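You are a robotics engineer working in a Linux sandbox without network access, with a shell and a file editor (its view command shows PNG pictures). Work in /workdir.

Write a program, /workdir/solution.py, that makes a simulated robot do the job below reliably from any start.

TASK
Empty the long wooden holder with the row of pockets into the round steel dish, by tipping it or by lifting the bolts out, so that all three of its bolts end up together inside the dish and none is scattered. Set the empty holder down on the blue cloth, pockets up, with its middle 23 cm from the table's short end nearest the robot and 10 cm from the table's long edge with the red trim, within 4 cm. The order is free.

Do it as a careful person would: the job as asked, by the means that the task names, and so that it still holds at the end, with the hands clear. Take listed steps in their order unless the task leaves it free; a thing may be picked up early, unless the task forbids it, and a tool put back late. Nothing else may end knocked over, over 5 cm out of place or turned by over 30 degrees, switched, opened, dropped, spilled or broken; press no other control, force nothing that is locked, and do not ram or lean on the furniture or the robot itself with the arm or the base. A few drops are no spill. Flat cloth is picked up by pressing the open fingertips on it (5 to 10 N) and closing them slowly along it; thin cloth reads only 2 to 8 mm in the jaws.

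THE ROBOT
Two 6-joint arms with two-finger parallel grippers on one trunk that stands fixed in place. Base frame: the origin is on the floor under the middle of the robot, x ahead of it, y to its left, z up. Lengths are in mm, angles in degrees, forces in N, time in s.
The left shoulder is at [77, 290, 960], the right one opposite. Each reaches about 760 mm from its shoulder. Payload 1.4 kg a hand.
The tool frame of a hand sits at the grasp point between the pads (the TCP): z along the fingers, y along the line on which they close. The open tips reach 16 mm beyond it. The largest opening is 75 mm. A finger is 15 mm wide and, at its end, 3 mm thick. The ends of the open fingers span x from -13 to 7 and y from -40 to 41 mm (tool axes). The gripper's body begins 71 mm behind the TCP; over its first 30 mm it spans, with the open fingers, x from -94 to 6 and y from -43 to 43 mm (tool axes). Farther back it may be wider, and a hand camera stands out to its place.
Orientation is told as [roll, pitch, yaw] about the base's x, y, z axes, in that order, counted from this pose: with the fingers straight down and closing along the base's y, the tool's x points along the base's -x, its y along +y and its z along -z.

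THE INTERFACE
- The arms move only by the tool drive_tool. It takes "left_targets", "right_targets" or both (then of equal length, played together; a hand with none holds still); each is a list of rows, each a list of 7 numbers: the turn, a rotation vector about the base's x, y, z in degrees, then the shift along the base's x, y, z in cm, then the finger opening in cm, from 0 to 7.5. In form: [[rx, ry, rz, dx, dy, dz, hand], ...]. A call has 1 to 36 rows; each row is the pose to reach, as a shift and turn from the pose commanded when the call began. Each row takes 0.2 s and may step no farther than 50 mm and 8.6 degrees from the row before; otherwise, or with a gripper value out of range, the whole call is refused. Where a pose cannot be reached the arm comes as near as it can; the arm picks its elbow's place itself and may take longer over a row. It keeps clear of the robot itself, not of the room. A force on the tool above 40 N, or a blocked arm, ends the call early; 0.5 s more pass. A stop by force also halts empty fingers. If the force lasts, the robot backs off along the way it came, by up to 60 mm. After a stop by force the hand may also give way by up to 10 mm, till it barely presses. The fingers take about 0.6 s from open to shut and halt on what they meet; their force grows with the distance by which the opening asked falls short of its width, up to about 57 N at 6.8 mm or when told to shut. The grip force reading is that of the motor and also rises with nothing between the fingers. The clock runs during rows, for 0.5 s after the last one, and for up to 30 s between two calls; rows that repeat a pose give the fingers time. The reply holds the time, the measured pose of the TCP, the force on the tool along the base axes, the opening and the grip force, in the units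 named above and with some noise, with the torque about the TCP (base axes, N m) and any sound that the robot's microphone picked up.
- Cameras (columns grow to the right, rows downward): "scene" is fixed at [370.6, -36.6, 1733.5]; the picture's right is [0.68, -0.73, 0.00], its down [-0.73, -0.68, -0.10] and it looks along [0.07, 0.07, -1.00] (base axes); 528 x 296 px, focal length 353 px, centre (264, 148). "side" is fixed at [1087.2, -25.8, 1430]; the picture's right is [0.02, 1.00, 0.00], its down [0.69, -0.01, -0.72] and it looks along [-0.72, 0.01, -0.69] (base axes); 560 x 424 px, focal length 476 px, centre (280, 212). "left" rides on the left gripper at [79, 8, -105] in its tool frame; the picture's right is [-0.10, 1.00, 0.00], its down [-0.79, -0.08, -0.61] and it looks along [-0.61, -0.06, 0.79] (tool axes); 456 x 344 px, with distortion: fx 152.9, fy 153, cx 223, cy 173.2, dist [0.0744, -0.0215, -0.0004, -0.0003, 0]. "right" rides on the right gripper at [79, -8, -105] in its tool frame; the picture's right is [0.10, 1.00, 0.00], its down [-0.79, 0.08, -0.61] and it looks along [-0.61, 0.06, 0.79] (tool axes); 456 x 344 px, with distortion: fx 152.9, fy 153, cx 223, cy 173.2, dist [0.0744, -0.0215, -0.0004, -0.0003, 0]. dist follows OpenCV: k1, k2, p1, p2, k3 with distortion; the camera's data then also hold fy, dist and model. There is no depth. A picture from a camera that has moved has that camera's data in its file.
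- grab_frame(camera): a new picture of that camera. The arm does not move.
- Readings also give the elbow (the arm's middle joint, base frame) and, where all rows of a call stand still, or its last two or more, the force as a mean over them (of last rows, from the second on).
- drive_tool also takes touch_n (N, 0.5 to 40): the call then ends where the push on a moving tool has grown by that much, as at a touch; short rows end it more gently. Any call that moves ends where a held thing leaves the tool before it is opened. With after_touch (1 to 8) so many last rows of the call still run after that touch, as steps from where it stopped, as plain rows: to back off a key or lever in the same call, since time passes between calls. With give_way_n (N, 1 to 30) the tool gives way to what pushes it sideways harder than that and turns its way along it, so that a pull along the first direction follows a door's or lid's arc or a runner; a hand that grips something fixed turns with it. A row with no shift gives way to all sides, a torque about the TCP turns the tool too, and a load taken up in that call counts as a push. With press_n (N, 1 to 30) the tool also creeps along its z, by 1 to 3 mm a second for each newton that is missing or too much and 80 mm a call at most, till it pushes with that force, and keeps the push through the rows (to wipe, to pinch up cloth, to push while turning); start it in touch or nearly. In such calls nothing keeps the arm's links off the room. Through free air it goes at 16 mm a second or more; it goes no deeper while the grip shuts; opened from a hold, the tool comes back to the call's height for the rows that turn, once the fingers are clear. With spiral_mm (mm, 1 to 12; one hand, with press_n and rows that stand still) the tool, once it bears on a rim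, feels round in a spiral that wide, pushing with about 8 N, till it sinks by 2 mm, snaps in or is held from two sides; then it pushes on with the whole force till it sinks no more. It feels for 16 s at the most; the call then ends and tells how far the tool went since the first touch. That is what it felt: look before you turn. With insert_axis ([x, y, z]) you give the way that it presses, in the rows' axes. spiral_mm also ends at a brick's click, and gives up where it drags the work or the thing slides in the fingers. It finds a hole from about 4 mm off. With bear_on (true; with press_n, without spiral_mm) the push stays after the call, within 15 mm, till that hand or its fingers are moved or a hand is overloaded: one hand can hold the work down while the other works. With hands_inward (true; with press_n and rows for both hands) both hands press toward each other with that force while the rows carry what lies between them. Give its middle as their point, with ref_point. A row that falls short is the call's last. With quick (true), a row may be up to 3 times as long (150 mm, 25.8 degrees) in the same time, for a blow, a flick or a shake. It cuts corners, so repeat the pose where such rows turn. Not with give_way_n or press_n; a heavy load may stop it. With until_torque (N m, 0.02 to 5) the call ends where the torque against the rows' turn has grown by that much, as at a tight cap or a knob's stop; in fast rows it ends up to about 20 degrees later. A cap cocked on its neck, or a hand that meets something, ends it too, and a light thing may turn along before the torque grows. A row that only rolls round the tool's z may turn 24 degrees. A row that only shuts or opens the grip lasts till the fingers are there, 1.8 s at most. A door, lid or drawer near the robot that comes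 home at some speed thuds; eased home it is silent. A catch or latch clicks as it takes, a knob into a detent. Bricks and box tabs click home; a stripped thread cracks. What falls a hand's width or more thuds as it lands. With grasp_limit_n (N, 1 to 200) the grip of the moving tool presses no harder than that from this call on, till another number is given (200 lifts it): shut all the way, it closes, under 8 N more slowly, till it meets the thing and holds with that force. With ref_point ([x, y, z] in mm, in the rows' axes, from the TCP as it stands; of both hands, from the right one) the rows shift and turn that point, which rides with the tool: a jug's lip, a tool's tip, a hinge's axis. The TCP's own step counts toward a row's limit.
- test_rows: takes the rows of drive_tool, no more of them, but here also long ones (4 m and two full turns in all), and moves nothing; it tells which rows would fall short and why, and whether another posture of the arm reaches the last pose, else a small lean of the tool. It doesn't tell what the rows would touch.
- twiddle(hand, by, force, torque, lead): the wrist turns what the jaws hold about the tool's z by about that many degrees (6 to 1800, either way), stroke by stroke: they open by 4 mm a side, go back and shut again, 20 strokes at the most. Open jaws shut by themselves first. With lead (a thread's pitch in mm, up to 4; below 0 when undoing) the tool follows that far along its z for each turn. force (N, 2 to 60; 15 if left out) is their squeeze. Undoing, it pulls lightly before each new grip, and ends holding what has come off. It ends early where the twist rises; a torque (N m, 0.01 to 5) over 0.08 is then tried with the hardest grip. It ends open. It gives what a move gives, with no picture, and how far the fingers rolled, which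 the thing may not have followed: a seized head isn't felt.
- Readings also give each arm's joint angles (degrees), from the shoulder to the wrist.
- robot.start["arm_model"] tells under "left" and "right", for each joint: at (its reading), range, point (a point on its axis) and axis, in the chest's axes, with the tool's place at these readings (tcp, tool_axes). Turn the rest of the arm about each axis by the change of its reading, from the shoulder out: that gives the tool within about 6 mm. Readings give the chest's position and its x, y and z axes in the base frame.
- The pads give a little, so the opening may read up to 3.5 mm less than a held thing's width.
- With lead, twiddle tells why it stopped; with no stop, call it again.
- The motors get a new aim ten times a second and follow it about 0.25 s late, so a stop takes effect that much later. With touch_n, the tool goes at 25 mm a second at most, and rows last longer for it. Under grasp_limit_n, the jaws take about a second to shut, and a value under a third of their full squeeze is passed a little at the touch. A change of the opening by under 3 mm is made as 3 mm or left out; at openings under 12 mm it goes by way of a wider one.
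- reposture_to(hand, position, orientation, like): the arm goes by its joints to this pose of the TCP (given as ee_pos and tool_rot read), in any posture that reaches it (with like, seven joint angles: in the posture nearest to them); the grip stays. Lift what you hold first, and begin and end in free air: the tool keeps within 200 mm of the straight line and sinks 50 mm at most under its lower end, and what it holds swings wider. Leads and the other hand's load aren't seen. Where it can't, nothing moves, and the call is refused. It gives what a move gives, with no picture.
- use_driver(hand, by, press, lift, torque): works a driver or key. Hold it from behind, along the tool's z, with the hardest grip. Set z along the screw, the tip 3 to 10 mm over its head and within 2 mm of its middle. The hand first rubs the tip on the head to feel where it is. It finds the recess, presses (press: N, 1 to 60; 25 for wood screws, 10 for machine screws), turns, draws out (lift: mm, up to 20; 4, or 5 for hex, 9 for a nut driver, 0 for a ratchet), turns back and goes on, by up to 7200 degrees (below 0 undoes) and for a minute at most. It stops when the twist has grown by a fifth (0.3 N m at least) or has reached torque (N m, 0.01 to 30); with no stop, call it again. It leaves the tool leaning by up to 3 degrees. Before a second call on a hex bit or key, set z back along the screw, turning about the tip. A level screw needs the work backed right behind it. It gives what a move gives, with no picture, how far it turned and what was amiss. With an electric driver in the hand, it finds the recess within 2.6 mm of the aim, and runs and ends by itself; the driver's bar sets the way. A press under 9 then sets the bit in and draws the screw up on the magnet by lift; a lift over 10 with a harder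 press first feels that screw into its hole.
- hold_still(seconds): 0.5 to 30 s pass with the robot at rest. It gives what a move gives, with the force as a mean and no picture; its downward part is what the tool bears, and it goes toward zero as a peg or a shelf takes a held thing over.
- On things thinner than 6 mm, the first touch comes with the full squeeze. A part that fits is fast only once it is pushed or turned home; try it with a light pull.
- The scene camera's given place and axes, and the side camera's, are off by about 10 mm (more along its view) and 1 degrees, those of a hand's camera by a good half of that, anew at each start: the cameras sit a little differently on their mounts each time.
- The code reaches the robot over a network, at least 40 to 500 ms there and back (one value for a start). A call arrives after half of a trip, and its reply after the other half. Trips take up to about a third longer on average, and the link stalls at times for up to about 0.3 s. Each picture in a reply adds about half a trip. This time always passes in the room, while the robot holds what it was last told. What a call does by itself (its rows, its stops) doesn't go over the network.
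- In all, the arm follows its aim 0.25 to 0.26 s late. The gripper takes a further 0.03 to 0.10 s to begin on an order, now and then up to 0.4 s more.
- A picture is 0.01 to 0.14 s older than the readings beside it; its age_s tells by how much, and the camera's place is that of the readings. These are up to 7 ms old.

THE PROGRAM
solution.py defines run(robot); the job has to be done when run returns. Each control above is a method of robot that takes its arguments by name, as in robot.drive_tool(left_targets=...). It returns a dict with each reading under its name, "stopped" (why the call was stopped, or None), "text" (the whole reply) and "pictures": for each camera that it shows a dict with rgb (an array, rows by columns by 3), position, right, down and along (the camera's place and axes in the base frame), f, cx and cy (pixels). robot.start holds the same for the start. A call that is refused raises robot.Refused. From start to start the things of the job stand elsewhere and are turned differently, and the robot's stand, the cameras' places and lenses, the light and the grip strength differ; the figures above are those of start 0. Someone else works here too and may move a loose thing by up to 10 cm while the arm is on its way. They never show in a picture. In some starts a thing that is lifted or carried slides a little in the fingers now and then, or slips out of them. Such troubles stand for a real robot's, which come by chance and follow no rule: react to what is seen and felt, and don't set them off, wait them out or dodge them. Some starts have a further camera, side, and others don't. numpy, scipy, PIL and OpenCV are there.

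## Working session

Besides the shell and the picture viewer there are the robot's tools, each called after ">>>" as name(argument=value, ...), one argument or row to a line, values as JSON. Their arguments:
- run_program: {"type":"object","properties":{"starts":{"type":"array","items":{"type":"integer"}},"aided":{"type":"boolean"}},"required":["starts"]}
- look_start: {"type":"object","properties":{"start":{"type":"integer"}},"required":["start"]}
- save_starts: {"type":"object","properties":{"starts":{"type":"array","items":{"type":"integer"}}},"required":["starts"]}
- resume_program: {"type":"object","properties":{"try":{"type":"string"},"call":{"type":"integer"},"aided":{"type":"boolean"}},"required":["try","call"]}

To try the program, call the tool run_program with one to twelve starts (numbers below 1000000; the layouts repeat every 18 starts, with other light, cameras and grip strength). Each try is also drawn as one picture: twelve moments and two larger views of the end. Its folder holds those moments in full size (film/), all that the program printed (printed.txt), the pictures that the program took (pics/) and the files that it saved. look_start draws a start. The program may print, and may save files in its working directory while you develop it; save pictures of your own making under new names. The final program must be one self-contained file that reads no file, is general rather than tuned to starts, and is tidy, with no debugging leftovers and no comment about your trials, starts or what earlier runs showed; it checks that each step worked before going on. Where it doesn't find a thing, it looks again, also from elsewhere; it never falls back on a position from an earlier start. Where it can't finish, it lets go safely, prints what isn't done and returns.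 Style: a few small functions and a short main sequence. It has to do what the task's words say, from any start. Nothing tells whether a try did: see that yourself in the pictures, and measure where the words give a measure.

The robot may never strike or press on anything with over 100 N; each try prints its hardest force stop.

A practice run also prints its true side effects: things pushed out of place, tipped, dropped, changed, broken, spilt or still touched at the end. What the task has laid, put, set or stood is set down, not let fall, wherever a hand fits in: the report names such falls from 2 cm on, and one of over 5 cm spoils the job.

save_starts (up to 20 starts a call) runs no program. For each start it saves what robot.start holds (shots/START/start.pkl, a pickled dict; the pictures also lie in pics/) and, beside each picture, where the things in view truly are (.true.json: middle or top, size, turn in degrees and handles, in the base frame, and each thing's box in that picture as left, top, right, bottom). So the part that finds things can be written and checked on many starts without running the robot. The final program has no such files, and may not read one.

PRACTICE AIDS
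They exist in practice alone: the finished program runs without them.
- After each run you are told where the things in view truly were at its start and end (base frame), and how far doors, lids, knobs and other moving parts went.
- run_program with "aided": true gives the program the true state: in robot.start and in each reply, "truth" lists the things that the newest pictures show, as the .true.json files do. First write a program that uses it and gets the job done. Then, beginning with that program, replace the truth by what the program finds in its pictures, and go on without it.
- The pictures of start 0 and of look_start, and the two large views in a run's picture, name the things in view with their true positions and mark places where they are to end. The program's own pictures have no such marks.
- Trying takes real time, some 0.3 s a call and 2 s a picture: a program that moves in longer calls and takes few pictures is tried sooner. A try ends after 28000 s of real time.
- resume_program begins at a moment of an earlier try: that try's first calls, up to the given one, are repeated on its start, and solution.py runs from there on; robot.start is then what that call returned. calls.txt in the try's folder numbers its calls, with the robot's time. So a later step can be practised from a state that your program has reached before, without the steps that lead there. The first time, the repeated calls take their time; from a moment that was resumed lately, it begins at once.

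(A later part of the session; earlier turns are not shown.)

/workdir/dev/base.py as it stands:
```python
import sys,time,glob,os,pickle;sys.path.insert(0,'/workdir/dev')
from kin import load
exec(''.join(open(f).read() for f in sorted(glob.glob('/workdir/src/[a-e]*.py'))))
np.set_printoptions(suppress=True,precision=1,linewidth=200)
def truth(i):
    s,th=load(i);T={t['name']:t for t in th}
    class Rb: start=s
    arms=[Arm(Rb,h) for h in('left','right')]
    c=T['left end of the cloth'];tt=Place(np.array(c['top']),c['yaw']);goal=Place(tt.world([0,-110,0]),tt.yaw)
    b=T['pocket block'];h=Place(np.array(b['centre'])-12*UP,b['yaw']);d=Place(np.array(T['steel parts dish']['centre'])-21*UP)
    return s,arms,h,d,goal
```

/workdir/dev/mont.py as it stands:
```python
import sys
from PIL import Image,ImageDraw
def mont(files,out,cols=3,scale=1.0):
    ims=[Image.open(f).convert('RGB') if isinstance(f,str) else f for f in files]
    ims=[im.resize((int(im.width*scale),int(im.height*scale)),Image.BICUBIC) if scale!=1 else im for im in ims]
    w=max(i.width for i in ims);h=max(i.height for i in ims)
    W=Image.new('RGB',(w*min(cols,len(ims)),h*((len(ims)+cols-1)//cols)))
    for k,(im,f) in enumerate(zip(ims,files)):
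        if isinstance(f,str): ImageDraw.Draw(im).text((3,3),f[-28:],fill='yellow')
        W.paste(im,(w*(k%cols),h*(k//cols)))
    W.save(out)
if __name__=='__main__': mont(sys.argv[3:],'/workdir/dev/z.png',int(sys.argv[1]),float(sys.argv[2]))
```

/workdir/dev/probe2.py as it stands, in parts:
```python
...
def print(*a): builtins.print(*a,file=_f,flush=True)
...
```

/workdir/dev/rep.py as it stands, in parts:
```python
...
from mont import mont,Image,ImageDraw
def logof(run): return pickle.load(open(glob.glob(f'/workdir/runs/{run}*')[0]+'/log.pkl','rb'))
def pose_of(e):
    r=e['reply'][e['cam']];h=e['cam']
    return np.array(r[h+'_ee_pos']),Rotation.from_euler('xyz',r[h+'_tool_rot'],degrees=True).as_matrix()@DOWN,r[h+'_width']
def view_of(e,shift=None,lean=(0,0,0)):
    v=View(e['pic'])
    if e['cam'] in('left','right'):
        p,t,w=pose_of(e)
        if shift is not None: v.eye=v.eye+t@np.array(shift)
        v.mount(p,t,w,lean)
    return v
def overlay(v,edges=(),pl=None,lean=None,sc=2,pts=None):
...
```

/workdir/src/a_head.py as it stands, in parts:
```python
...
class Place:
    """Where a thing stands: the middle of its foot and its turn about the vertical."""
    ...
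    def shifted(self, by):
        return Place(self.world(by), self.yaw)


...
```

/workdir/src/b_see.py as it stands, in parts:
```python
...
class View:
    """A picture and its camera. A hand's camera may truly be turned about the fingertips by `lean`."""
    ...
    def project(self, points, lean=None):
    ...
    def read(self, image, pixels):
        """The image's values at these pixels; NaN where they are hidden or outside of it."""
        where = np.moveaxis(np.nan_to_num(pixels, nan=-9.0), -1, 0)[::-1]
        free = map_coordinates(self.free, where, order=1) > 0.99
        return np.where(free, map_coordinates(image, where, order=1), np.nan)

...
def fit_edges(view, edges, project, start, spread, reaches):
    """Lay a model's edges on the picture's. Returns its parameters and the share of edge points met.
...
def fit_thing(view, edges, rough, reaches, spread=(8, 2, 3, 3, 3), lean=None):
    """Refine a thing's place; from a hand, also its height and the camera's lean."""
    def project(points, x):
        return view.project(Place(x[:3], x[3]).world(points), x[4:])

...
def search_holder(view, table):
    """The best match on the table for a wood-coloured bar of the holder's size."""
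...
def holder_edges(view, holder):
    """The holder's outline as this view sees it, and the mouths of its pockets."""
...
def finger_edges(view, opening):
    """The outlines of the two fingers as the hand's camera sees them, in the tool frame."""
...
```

```bash
cd /workdir; grep -B4 'find_holder TROUBLE' runs/009_start13/log.txt | cut -c1-175 | head -14; grep -B6 -A2 'TROUBLE' runs/009_start5/log.txt | cut -c1-175 | head -20
```

```text
   6.9 bolt_signs [ 5.7  6.9 12.   2.9  2.7  3. ] (0.0s)
   6.9 survey scene holder [618.1 -99.4] -45.6 dish [712.5 -18.3] goal [446.8 -94.4] -46.0 full [-25, -75, -125] (0.7s)
   6.9 plan_bolt_grasp right cost 27.1 p [529.  -12.  823.2] z [ 22.7  27.  -45.2] y 140 side 0 (0.7s)
  13.4    #4 r n=20 [527.2 -13.8 872.5] w 75.1 0.1 F [-3.8 -2.6  0.6] 
  13.4 find_holder TROUBLE the holder is not in sight
--
  20.3 bolt_signs [ 5.6  6.8 12.1  2.9  2.6  2.9] (0.0s)
  20.3 survey scene holder [618.1 -99.4] -45.5 dish [712.5 -18.2] goal [446.8 -94.5] -45.9 full [-25, -75, -125] (0.7s)
  20.3 plan_bolt_grasp right cost 27.1 p [529.  -12.  823.2] z [ 22.7  27.  -45.2] y 140 side 0 (0.8s)
  26.8    #9 r n=20 [528.5 -12.1 873. ] w 75.1 0.0 F [-2.5 -2.4  0.7] 
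  26.8 find_holder TROUBLE the holder is not in sight
--
  33.7 bolt_signs [ 5.5  6.9 12.2  2.8  2.6  3. ] (0.0s)
  33.7 survey scene holder [618.1 -99.4] -45.6 dish [712.5 -18.3] goal [446.8 -94.4] -46.0 full [-25, -75, -125] (0.7s)
 170.3    #73 l n=3 [594.6  -6.9 791.4] w 69.8 50.3 F [-4.4  1.9  0.2] 
 170.3 measure holder moved 5.8 at [610.3 -21.8 765.1] -44.6 lean [-0.7  3.1  1.5] shift [ 1.4 -0.9  2.6] err [ 2.3 -5.8  5.1] -0.6 (0.5s)
 174.6    #75 l n=12 [588.7  -4.2 797.7] w 69.8 49.2 F [ 1.7 -0.5 -4.3] 
 174.6 go to [594.6  -6.9 817.4] miss [ -5.9   2.7 -19.7] [ 1.   1.7 -0.1] (0.0s)
 179.3    #76 l n=19 [ 527.2 -113.3  793.1] w 69.8 50.0 F [-6.1  5.7 -2.3] 
 179.3 go to [ 533.7 -122.4  812.3] miss [ -6.5   9.1 -19.2] [2.6 2.3 0.4] (0.0s)
 179.3 go TROUBLE out of reach
 180.9    #77 l n=3 [ 530.8 -116.5  795.6] w 75.0 0.0 F [ 6.8 -5.6 -1.2] 
 186.7    #78 l n=25 [252.  490.7 997. ] w 75.0 0.0 F [1.2 0.3 0.2] 
```

View /workdir/runs/009_start1/film.png

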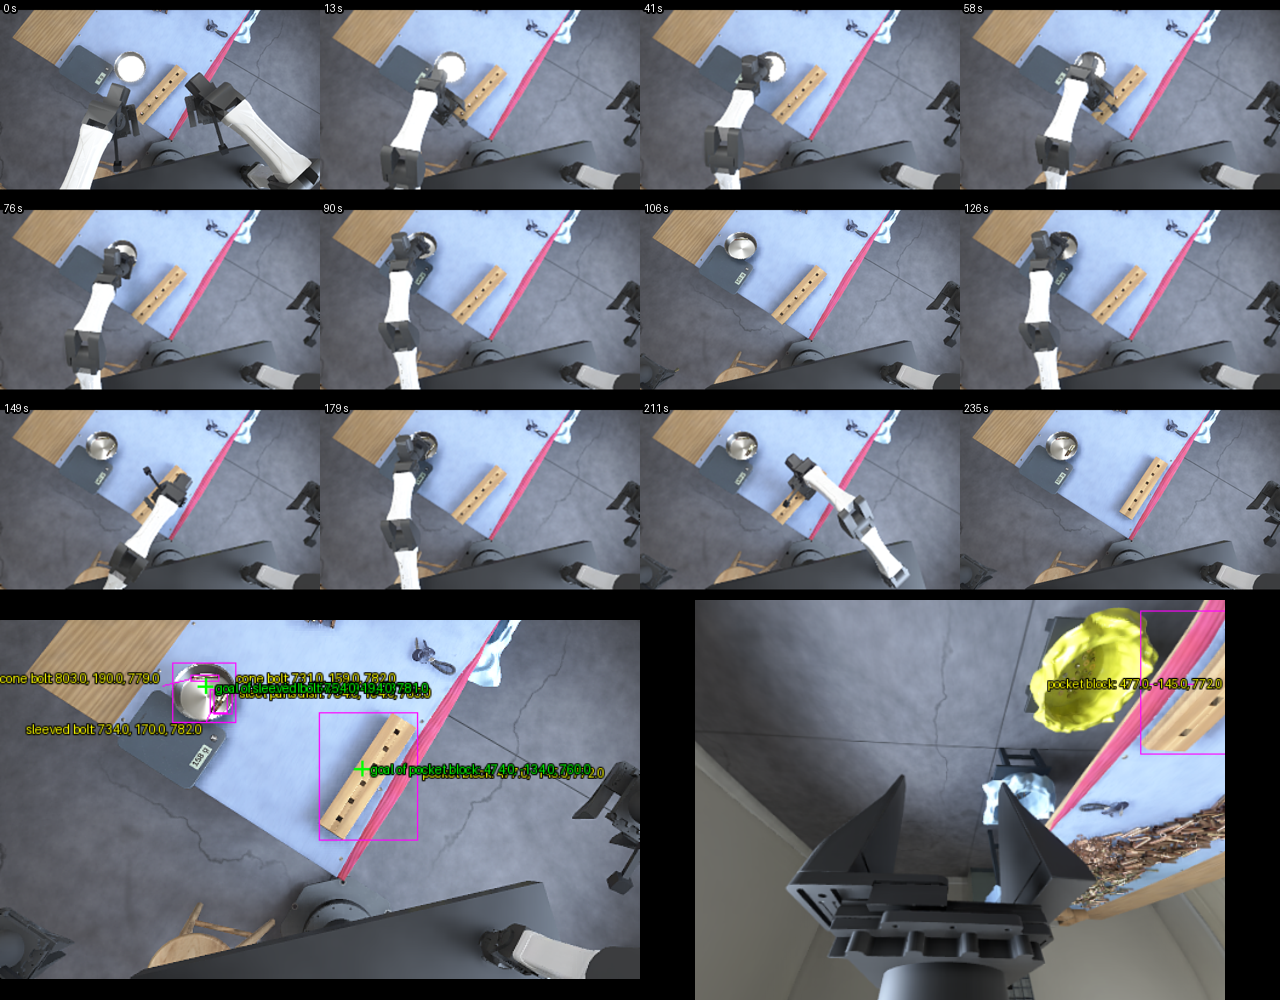

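```bash
cd /workdir; sed -n 36,58p runs/009_start1/log.txt | cut -c1-150 | grep -v 'go to'; python3 - <<'E'
exec(open('/workdir/dev/rep.py').read())
LL=logof('009_start1');L={e['n']:e for e in LL}
for e in LL[:16]:
    print(e['n'],e['cam'],[(t['centre'],t['tilt']) for t in e['truth'] if 'dish' in t['name']])
L13={e['n']:e for e in logof('009_start13')}
ks=[k for k in L if 12<k<38 and L[k]['cam']=='left']
ims=[overlay(view_of(L[k])) for k in (ks[0],35,37)]+[overlay(view_of(L13[5]))]
print(ks[0])
mont(ims,'/workdir/dev/z.png',2,.8)
E
```

```text
  51.3 bolt_signs [ 2.8 16.9 16.6  2.3  4.3  5.9] (0.0s)
  51.3 survey scene holder [447.8 -22.2] -54.0 dish [602.3  87.2] goal [ 453.  -126.7] -45.9 full [-75, -25] (0.6s)
  51.3 plan_bolt_grasp left cost 24.1 p [427.7  26.  825.8] z [-11.4  -9.5 -55.3] y 130 side 0 (1.7s)
  58.1    #25 l n=18 [427.4  26.4 876.1] w 74.9 0.1 F [-4.8  1.8 -0.9] 
  58.1 measure holder moved 6.7 at [472.6 -39.4 759.8] -53.8 lean [ 1.   2.5 -1.3] shift [ 5.9 -2.5 -2.1] err [  0.6 -13.4  -0.2] 0.2 (0.6s)
  58.1 plan_bolt_grasp left cost 25.1 p [426.1  19.3 825.6] z [-11.4  -9.5 -55.3] y 130 side 0 (1.1s)
  61.8    #27 l n=5 [425.1  19.2 860.3] w 39.9 0.1 F [-5.4  3.9 -1.8] 
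  63.9    #28 l n=7 [427.   19.5 824.4] w 39.9 0.1 F [ 5.3 -3.7  0.8] 
  63.9 measure holder moved 3.0 at [471.1 -38.3 757.5] -53.8 lean [ 0.9  2.9 -1.3] shift [ 5.9 -2.5 -2.1] err [ -0.9 -12.3  -2.5] 0.2 (0.7s)
  66.4    #30 l n=5 [425.   21.2 819.7] w 39.9 0.1 F [10.8 -5.1 -1.4] 
  67.9    #31 l n=4 [423.   20.1 821.9] w 39.9 0.0 F [ 2.5 -0.8 -2.8] 
  69.5    #32 l n=3 [422.6  20.2 822.3] w 6.6 50.2 F [-0.9  0.1  0.2] 
  72.0    #33 l n=9 [421.7  21.  853.5] w 6.6 50.0 F [-0.3  1.2 -1.3] 
  76.4    #34 l n=17 [601.9  78.7 842.7] w 6.6 50.4 F [-0.2 -2.3  1. ] 
  76.4 measure dish moved 73.5 at [693.2 105.8 779. ] 0.0 lean [ 3.2  3.7 -1.3] shift [ 5.9 -2.5 -2.1] err [ 3.2 -4.2 17. ] (0.2s)
  78.7    #36 l n=5 [668.5 104.  872. ] w 6.6 50.2 F [-7.7 -0.2  0.3] 
  78.7 find_dish TROUBLE the dish is not in sight
  78.7 measure TROUBLE the dish is not in sight
  83.8    #38 l n=20 [251.  490.1 995.7] w 6.6 49.4 F [3.  2.  1.9] 
3 scene [([724.0, -17.0, 781.0], 0)]
5 right [([724.0, -17.0, 781.0], 0)]
8 scene [([724.0, -17.0, 781.0], 0)]
10 right [([724.0, -17.0, 781.0], 0)]
13 scene [([724.0, -17.0, 781.0], 0)]
15 right [([724.0, -17.0, 781.0], 0)]
18 scene [([724.0, -17.0, 781.0], 0)]
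20 right [([724.0, -17.0, 781.0], 0)]
22 right [([724.0, -17.0, 781.0], 0)]
25 right [([724.0, -17.0, 781.0], 0)]
30 right [([724.0, -17.0, 781.0], 0)]
32 right [([724.0, -17.0, 781.0], 0)]
39 scene [([724.0, -17.0, 781.0], 0)]
41 right [([724.0, -17.0, 781.0], 0)]
44 scene [([724.0, -17.0, 781.0], 0)]
46 right [([724.0, -17.0, 781.0], 0)]Traceback (most recent call last):
  File "<stdin>", line 7, in <module>
IndexError: list index out of range
```

View /workdir/dev/z.png

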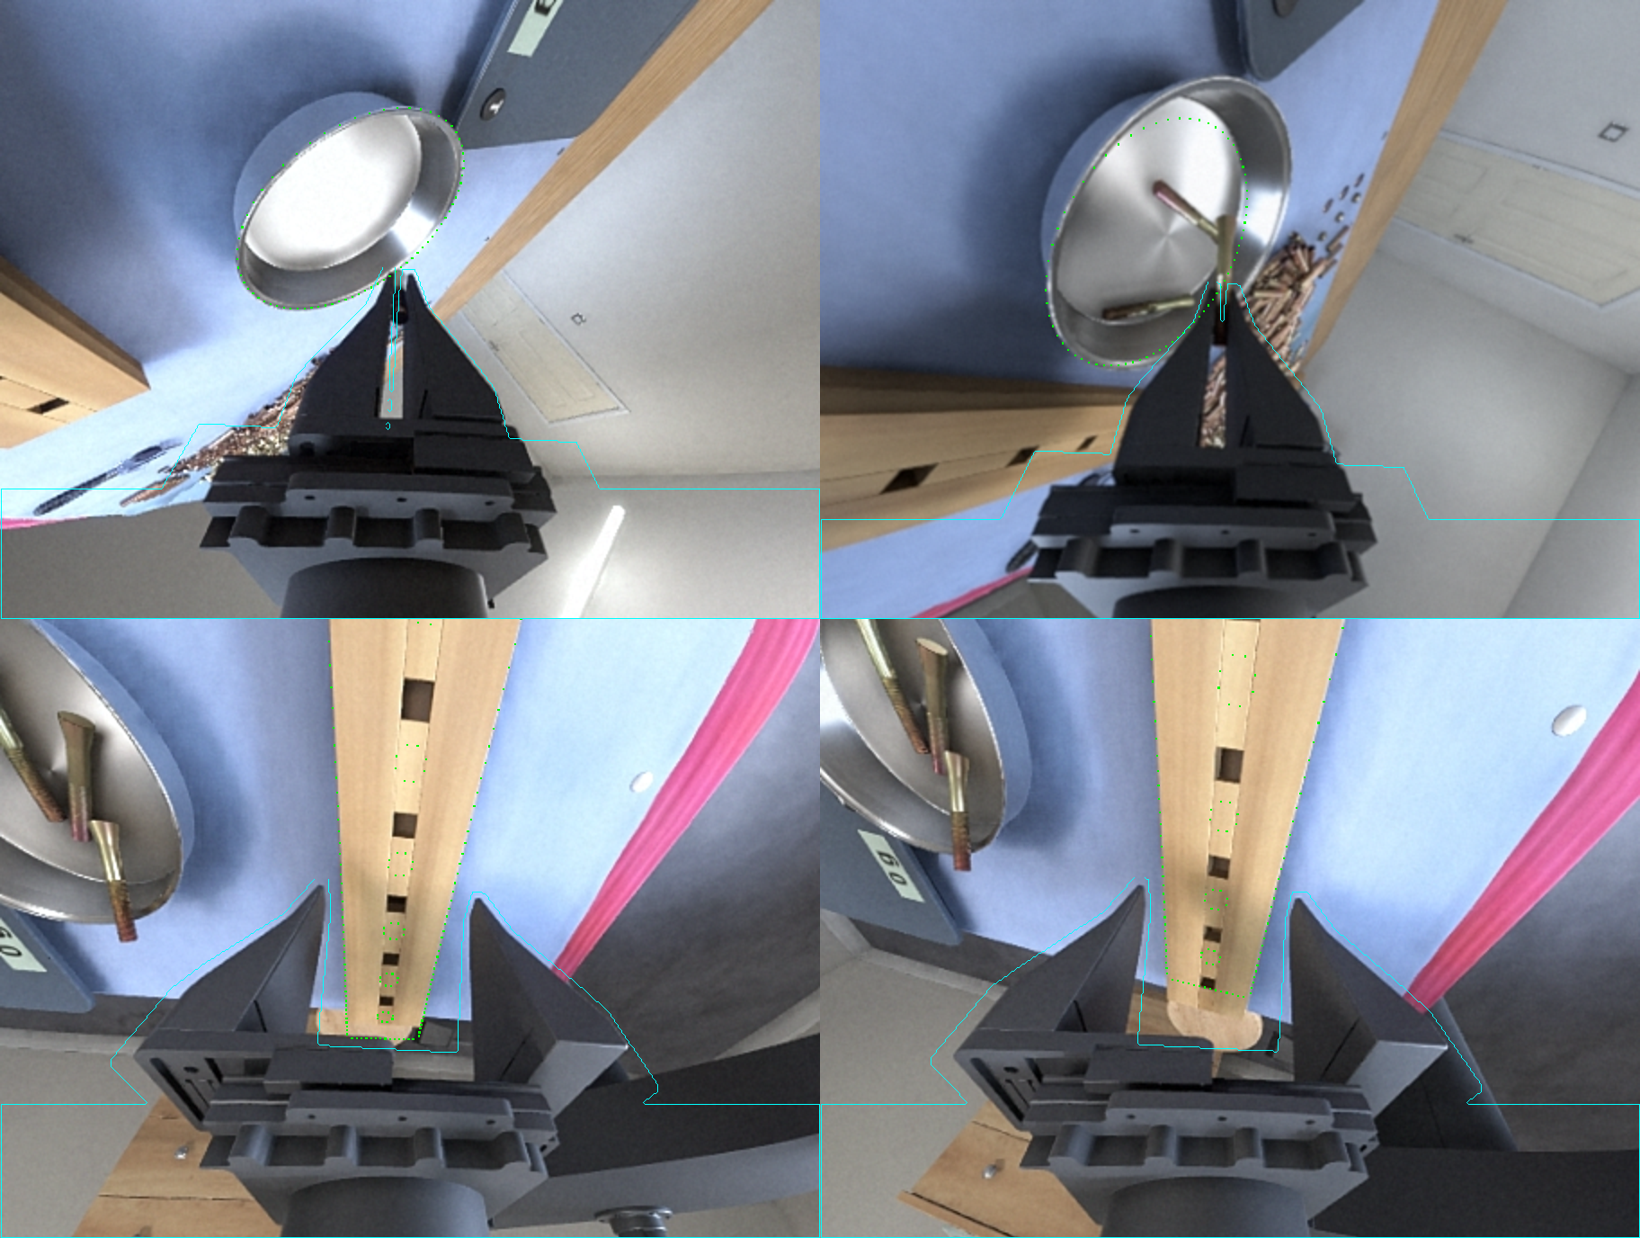

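```bash
cd /workdir; sed -i "s#glob.glob(f'/workdir/runs/{run}\*')\[0\]+'/log.pkl'#f'/workdir/runs/{run}/log.pkl'#" dev/rep.py; python3 - <<'E'
exec(open('/workdir/dev/rep.py').read())
LL=logof('009_start1');L={e['n']:e for e in LL}
for e in LL[:15]:
    print(e['n'],e['cam'],[(t['centre'],t['tilt']) for t in e['truth'] if 'dish' in t['name']],[(t['centre'],t['tilt']) for t in e['truth'] if t['name']=='cone bolt'])
L13={e['n']:e for e in logof('009_start13')}
ks=[k for k in L if 12<k<38 and L[k]['cam']=='left']
ims=[overlay(view_of(L[k])) for k in (ks[0],35,37)]+[overlay(view_of(L13[5]))]
print(ks[0])
mont(ims,'/workdir/dev/z.png',2,.7)
E
```

```text
3 scene [([625.0, 82.0, 781.0], 0)] [([399.0, 74.0, 804.0], 0), ([428.0, 34.0, 804.0], 0)]
5 left [([625.0, 82.0, 781.0], 0)] [([399.0, 74.0, 804.0], 0), ([428.0, 34.0, 804.0], 0)]
7 left [([625.0, 82.0, 781.0], 0)] [([399.0, 74.0, 804.0], 0), ([428.0, 34.0, 804.0], 0)]
10 left [([625.0, 82.0, 781.0], 0)] [([399.0, 74.0, 804.0], 0), ([428.0, 34.0, 804.0], 0)]
15 left [([625.0, 82.0, 781.0], 0)] [([599.0, 95.0, 833.0], 59), ([427.0, 35.0, 804.0], 0)]
17 left [([625.0, 82.0, 781.0], 0)] [([628.0, 84.0, 843.0], 66), ([427.0, 35.0, 804.0], 0)]
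24 scene [([625.0, 82.0, 781.0], 0)] [([625.0, 87.0, 779.0], 92), ([427.0, 35.0, 804.0], 0)]
26 left [([625.0, 82.0, 781.0], 0)] [([625.0, 87.0, 779.0], 92), ([427.0, 35.0, 804.0], 0)]
29 left [([625.0, 82.0, 781.0], 0)] [([625.0, 87.0, 779.0], 92), ([427.0, 35.0, 804.0], 0)]
35 left [([690.0, 110.0, 783.0], 3)] [([694.0, 159.0, 779.0], 90), ([614.0, 74.0, 820.0], 57)]
37 left [([732.0, 141.0, 794.0], 21)] [([714.0, 185.0, 780.0], 77), ([683.0, 97.0, 850.0], 66)]
39 scene [([753.0, 199.0, 790.0], 13)] [([789.0, 202.0, 782.0], 79), ([264.0, 480.0, 975.0], 20)]
41 left [([753.0, 199.0, 790.0], 13)] [([789.0, 202.0, 782.0], 79), ([761.0, 201.0, 828.0], 60)]
43 scene [([753.0, 199.0, 790.0], 13)] [([792.0, 195.0, 781.0], 81), ([263.0, 480.0, 976.0], 18)]
45 left [([753.0, 199.0, 790.0], 13)] [([792.0, 195.0, 781.0], 81), ([763.0, 197.0, 825.0], 54)]
15
```

View /workdir/dev/z.png

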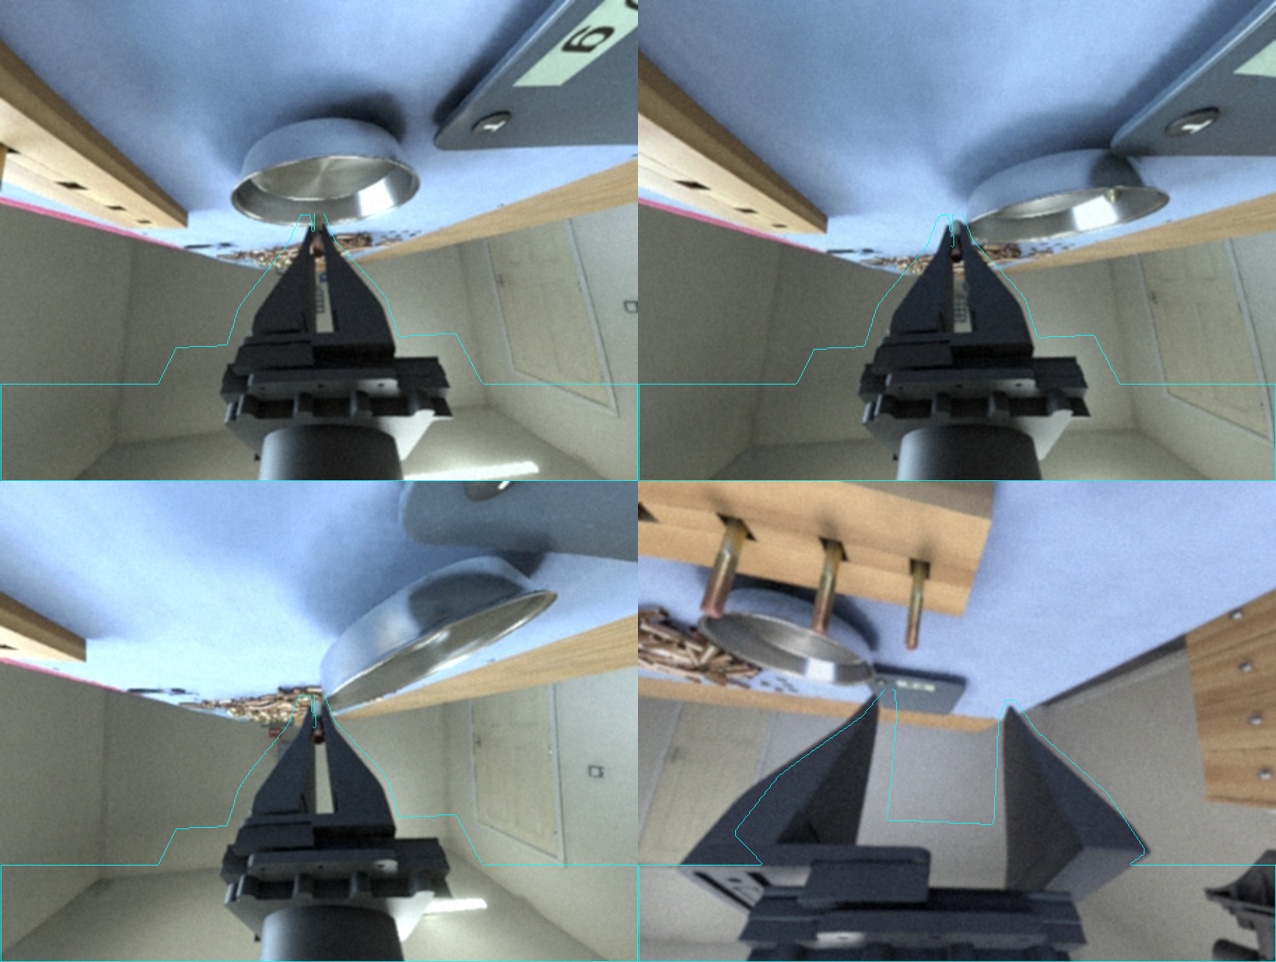

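```bash
cd /workdir; python3 - <<'E'
import re,glob,numpy as np
for name in('dish','holder'):
  for d in sorted(glob.glob('runs/009_*')):
    o=[];last=None
    for l in open(d+'/log.txt'):
        m=re.search(r'#\d+ (\w) n=\d+ \[(.*?)\]',l)
        if m: last=(m[1],np.array(m[2].split(),float))
        m=re.search(r'measure '+name+r' .*lean \[(.*?)\].*err \[(.*?)\]',l)
        if m:
            r=np.hypot(last[1][0]-60,last[1][1]-(300 if last[0]=='l' else -300));e=np.array(m[2].split(),float)
            o.append((last[0],r,e))
    for h in'lr':
        v=[(r,*e) for k,r,e in o if k==h]
        if v: v=np.array(v);print(name,d[9:],h,len(v),'r',v[:,0].min().round(),v[:,0].max().round(),'xy',np.hypot(v[:,1],v[:,2]).max().round(),'z',v[:,3].min(),v[:,3].max(),end=' | ')
    print()
E
python3 - <<'E'
exec(open('/workdir/dev/rep.py').read())
L={e['n']:e for e in logof('009_start13')}
s,arms,h,d,goal=truth(13);tab=goal.shifted([160,180,0])
e=L[5];v=View(e['pic']);p,t,w=pose_of(e)
edges=finger_edges(v,w)
for y in (0,-5,5,-10,10):
    print(y,fit_edges(v,edges,lambda pts,sh:v.project((pts-sh)@t.T+p),(0,y,0),(6,6,6),(12,8,5,3,2,2)))
E
grep -m3 'shift \[' runs/009_start13/log.txt | cut -c1-200
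```

```text
dish start0 l 3 r 590.0 599.0 xy 3.0 z 2.7 3.0 | dish start0 r 1 r 670.0 670.0 xy 5.0 z -6.6 -6.6 | 
dish start1 l 7 r 566.0 700.0 xy 12.0 z 16.2 22.2 | 
dish start11 l 3 r 619.0 626.0 xy 2.0 z 2.1 3.6 | 
dish start13 r 2 r 698.0 716.0 xy 15.0 z -12.9 -10.8 | 
dish start2 l 2 r 643.0 663.0 xy 4.0 z 4.8 6.1 | dish start2 r 2 r 548.0 548.0 xy 4.0 z -0.5 1.0 | 
dish start5 l 6 r 647.0 673.0 xy 5.0 z 11.0 15.1 | 
dish start6 l 4 r 714.0 723.0 xy 5.0 z 6.1 8.7 | 
dish start9 r 5 r 651.0 661.0 xy 4.0 z 5.5 11.3 | 
holder start0 l 6 r 420.0 480.0 xy 7.0 z -1.2 9.7 | holder start0 r 5 r 493.0 506.0 xy 8.0 z -4.2 -1.1 | 
holder start1 l 8 r 386.0 509.0 xy 21.0 z -6.9 3.8 | holder start1 r 4 r 484.0 499.0 xy 6.0 z 0.5 2.6 | 
holder start11 l 10 r 469.0 579.0 xy 8.0 z 0.7 4.0 | 
holder start13 r 3 r 551.0 560.0 xy 9.0 z -11.3 -9.7 | 
holder start2 l 4 r 471.0 477.0 xy 5.0 z 0.6 2.7 | holder start2 r 7 r 449.0 503.0 xy 7.0 z 0.3 2.7 | 
holder start5 l 11 r 497.0 616.0 xy 14.0 z 2.4 9.4 | holder start5 r 3 r 517.0 530.0 xy 6.0 z -3.9 2.0 | 
holder start6 l 11 r 449.0 578.0 xy 21.0 z -4.6 3.5 | 
holder start9 r 10 r 521.0 583.0 xy 7.0 z -0.1 5.6 | 
0 (array([-6.7,  4. , 12.5]), [(np.int64(54), np.int64(62))])
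-5 (array([ 2.2, -1.4, -1.1]), [(np.int64(32), np.int64(62))])
5 (array([-6.7,  4. , 12.8]), [(np.int64(56), np.int64(62))])
-10 (array([ 3.3, -2.2, -2.5]), [(np.int64(34), np.int64(62))])
10 (array([-6.8,  4.1, 13.3]), [(np.int64(60), np.int64(62))])
  53.3 measure holder moved 24.7 at [ 631.5 -117.7  750.3] -45.5 lean [ 1.1 -1.6 -0.2] shift [-6.9  3.9 12.7] err [-0.5 -8.7 -9.7] -0.5 (0.6s)
  56.0 measure holder moved 7.5 at [ 638.4 -114.7  749.7] -45.5 lean [ 2.6 -3.7 -0.4] shift [-6.9  3.9 12.7] err [  6.4  -5.7 -10.3] -0.5 (0.7s)
  61.1 measure holder moved 1.2 at [ 638.9 -115.4  748.7] -45.5 lean [ 2.1 -3.7 -0.4] shift [-6.9  3.9 12.7] err [  6.9  -6.4 -11.3] -0.5 (0.6s)
```

```bash
cd /workdir; python3 - <<'E'
exec(open('/workdir/dev/rep.py').read())
L={e['n']:e for e in logof('009_start13')}
s,arms,h,d,goal=truth(13);tab=goal.shifted([160,180,0]);ims=[]
for n,k in ((5,Place(np.array([618.1,-99.4,760]),-45.6)),(41,Place(np.array([635.1,-112.4,760]),-45.6))):
    v=view_of(L[n],(-6.9,3.9,12.7))
    sc,f=search_holder(v,tab);print('search',sc,f)
    for r in (k,k.shifted([0,0,-10]),Place(np.array([635,-116,750.]),-45.5)):
        pl,lean,m=fit_thing(v,holder_edges(v,r),r,(12,9,7,5,4,3,2,2));print(n,pl,lean,np.array(m).ravel())
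    ims.append(overlay(v,holder_edges(v,k),k,np.zeros(3)));ims.append(overlay(v,holder_edges(v,pl),pl,lean))
mont(ims,'/workdir/dev/z.png',2,.7)
E
```

```text
search 0.52606565 Place(at=array([ 620.7, -128.5,  760. ]), yaw=np.float64(-47.0))
5 Place(at=array([ 606.3, -111. ,  758.6]), yaw=np.float64(-45.473140640120114)) [ 0.2 -0.3  0.1] [19 49  0 29]
5 Place(at=array([ 613.4, -104. ,  749.5]), yaw=np.float64(-45.56040834925733)) [ 0.1 -0.2  0.1] [18 52  0 32]
5 Place(at=array([ 630.3, -117. ,  748.6]), yaw=np.float64(-45.55798342226112)) [ 1.  -0.5  0.2] [32 47 12 28]
search 0.64847785 Place(at=array([ 623.5, -125.7,  760. ]), yaw=np.float64(-47.0))
41 Place(at=array([ 628.7, -118.9,  755.5]), yaw=np.float64(-45.85150947198952)) [ 1.5 -1.2  0.7] [43 64  9 38]
41 Place(at=array([ 633.7, -111.1,  749.7]), yaw=np.float64(-45.54766435510834)) [ 1.4 -2.5 -0.1] [54 70 17 40]
41 Place(at=array([ 633.7, -111. ,  749.7]), yaw=np.float64(-45.48860132091867)) [ 1.4 -2.5 -0.1] [54 70 17 40]
```

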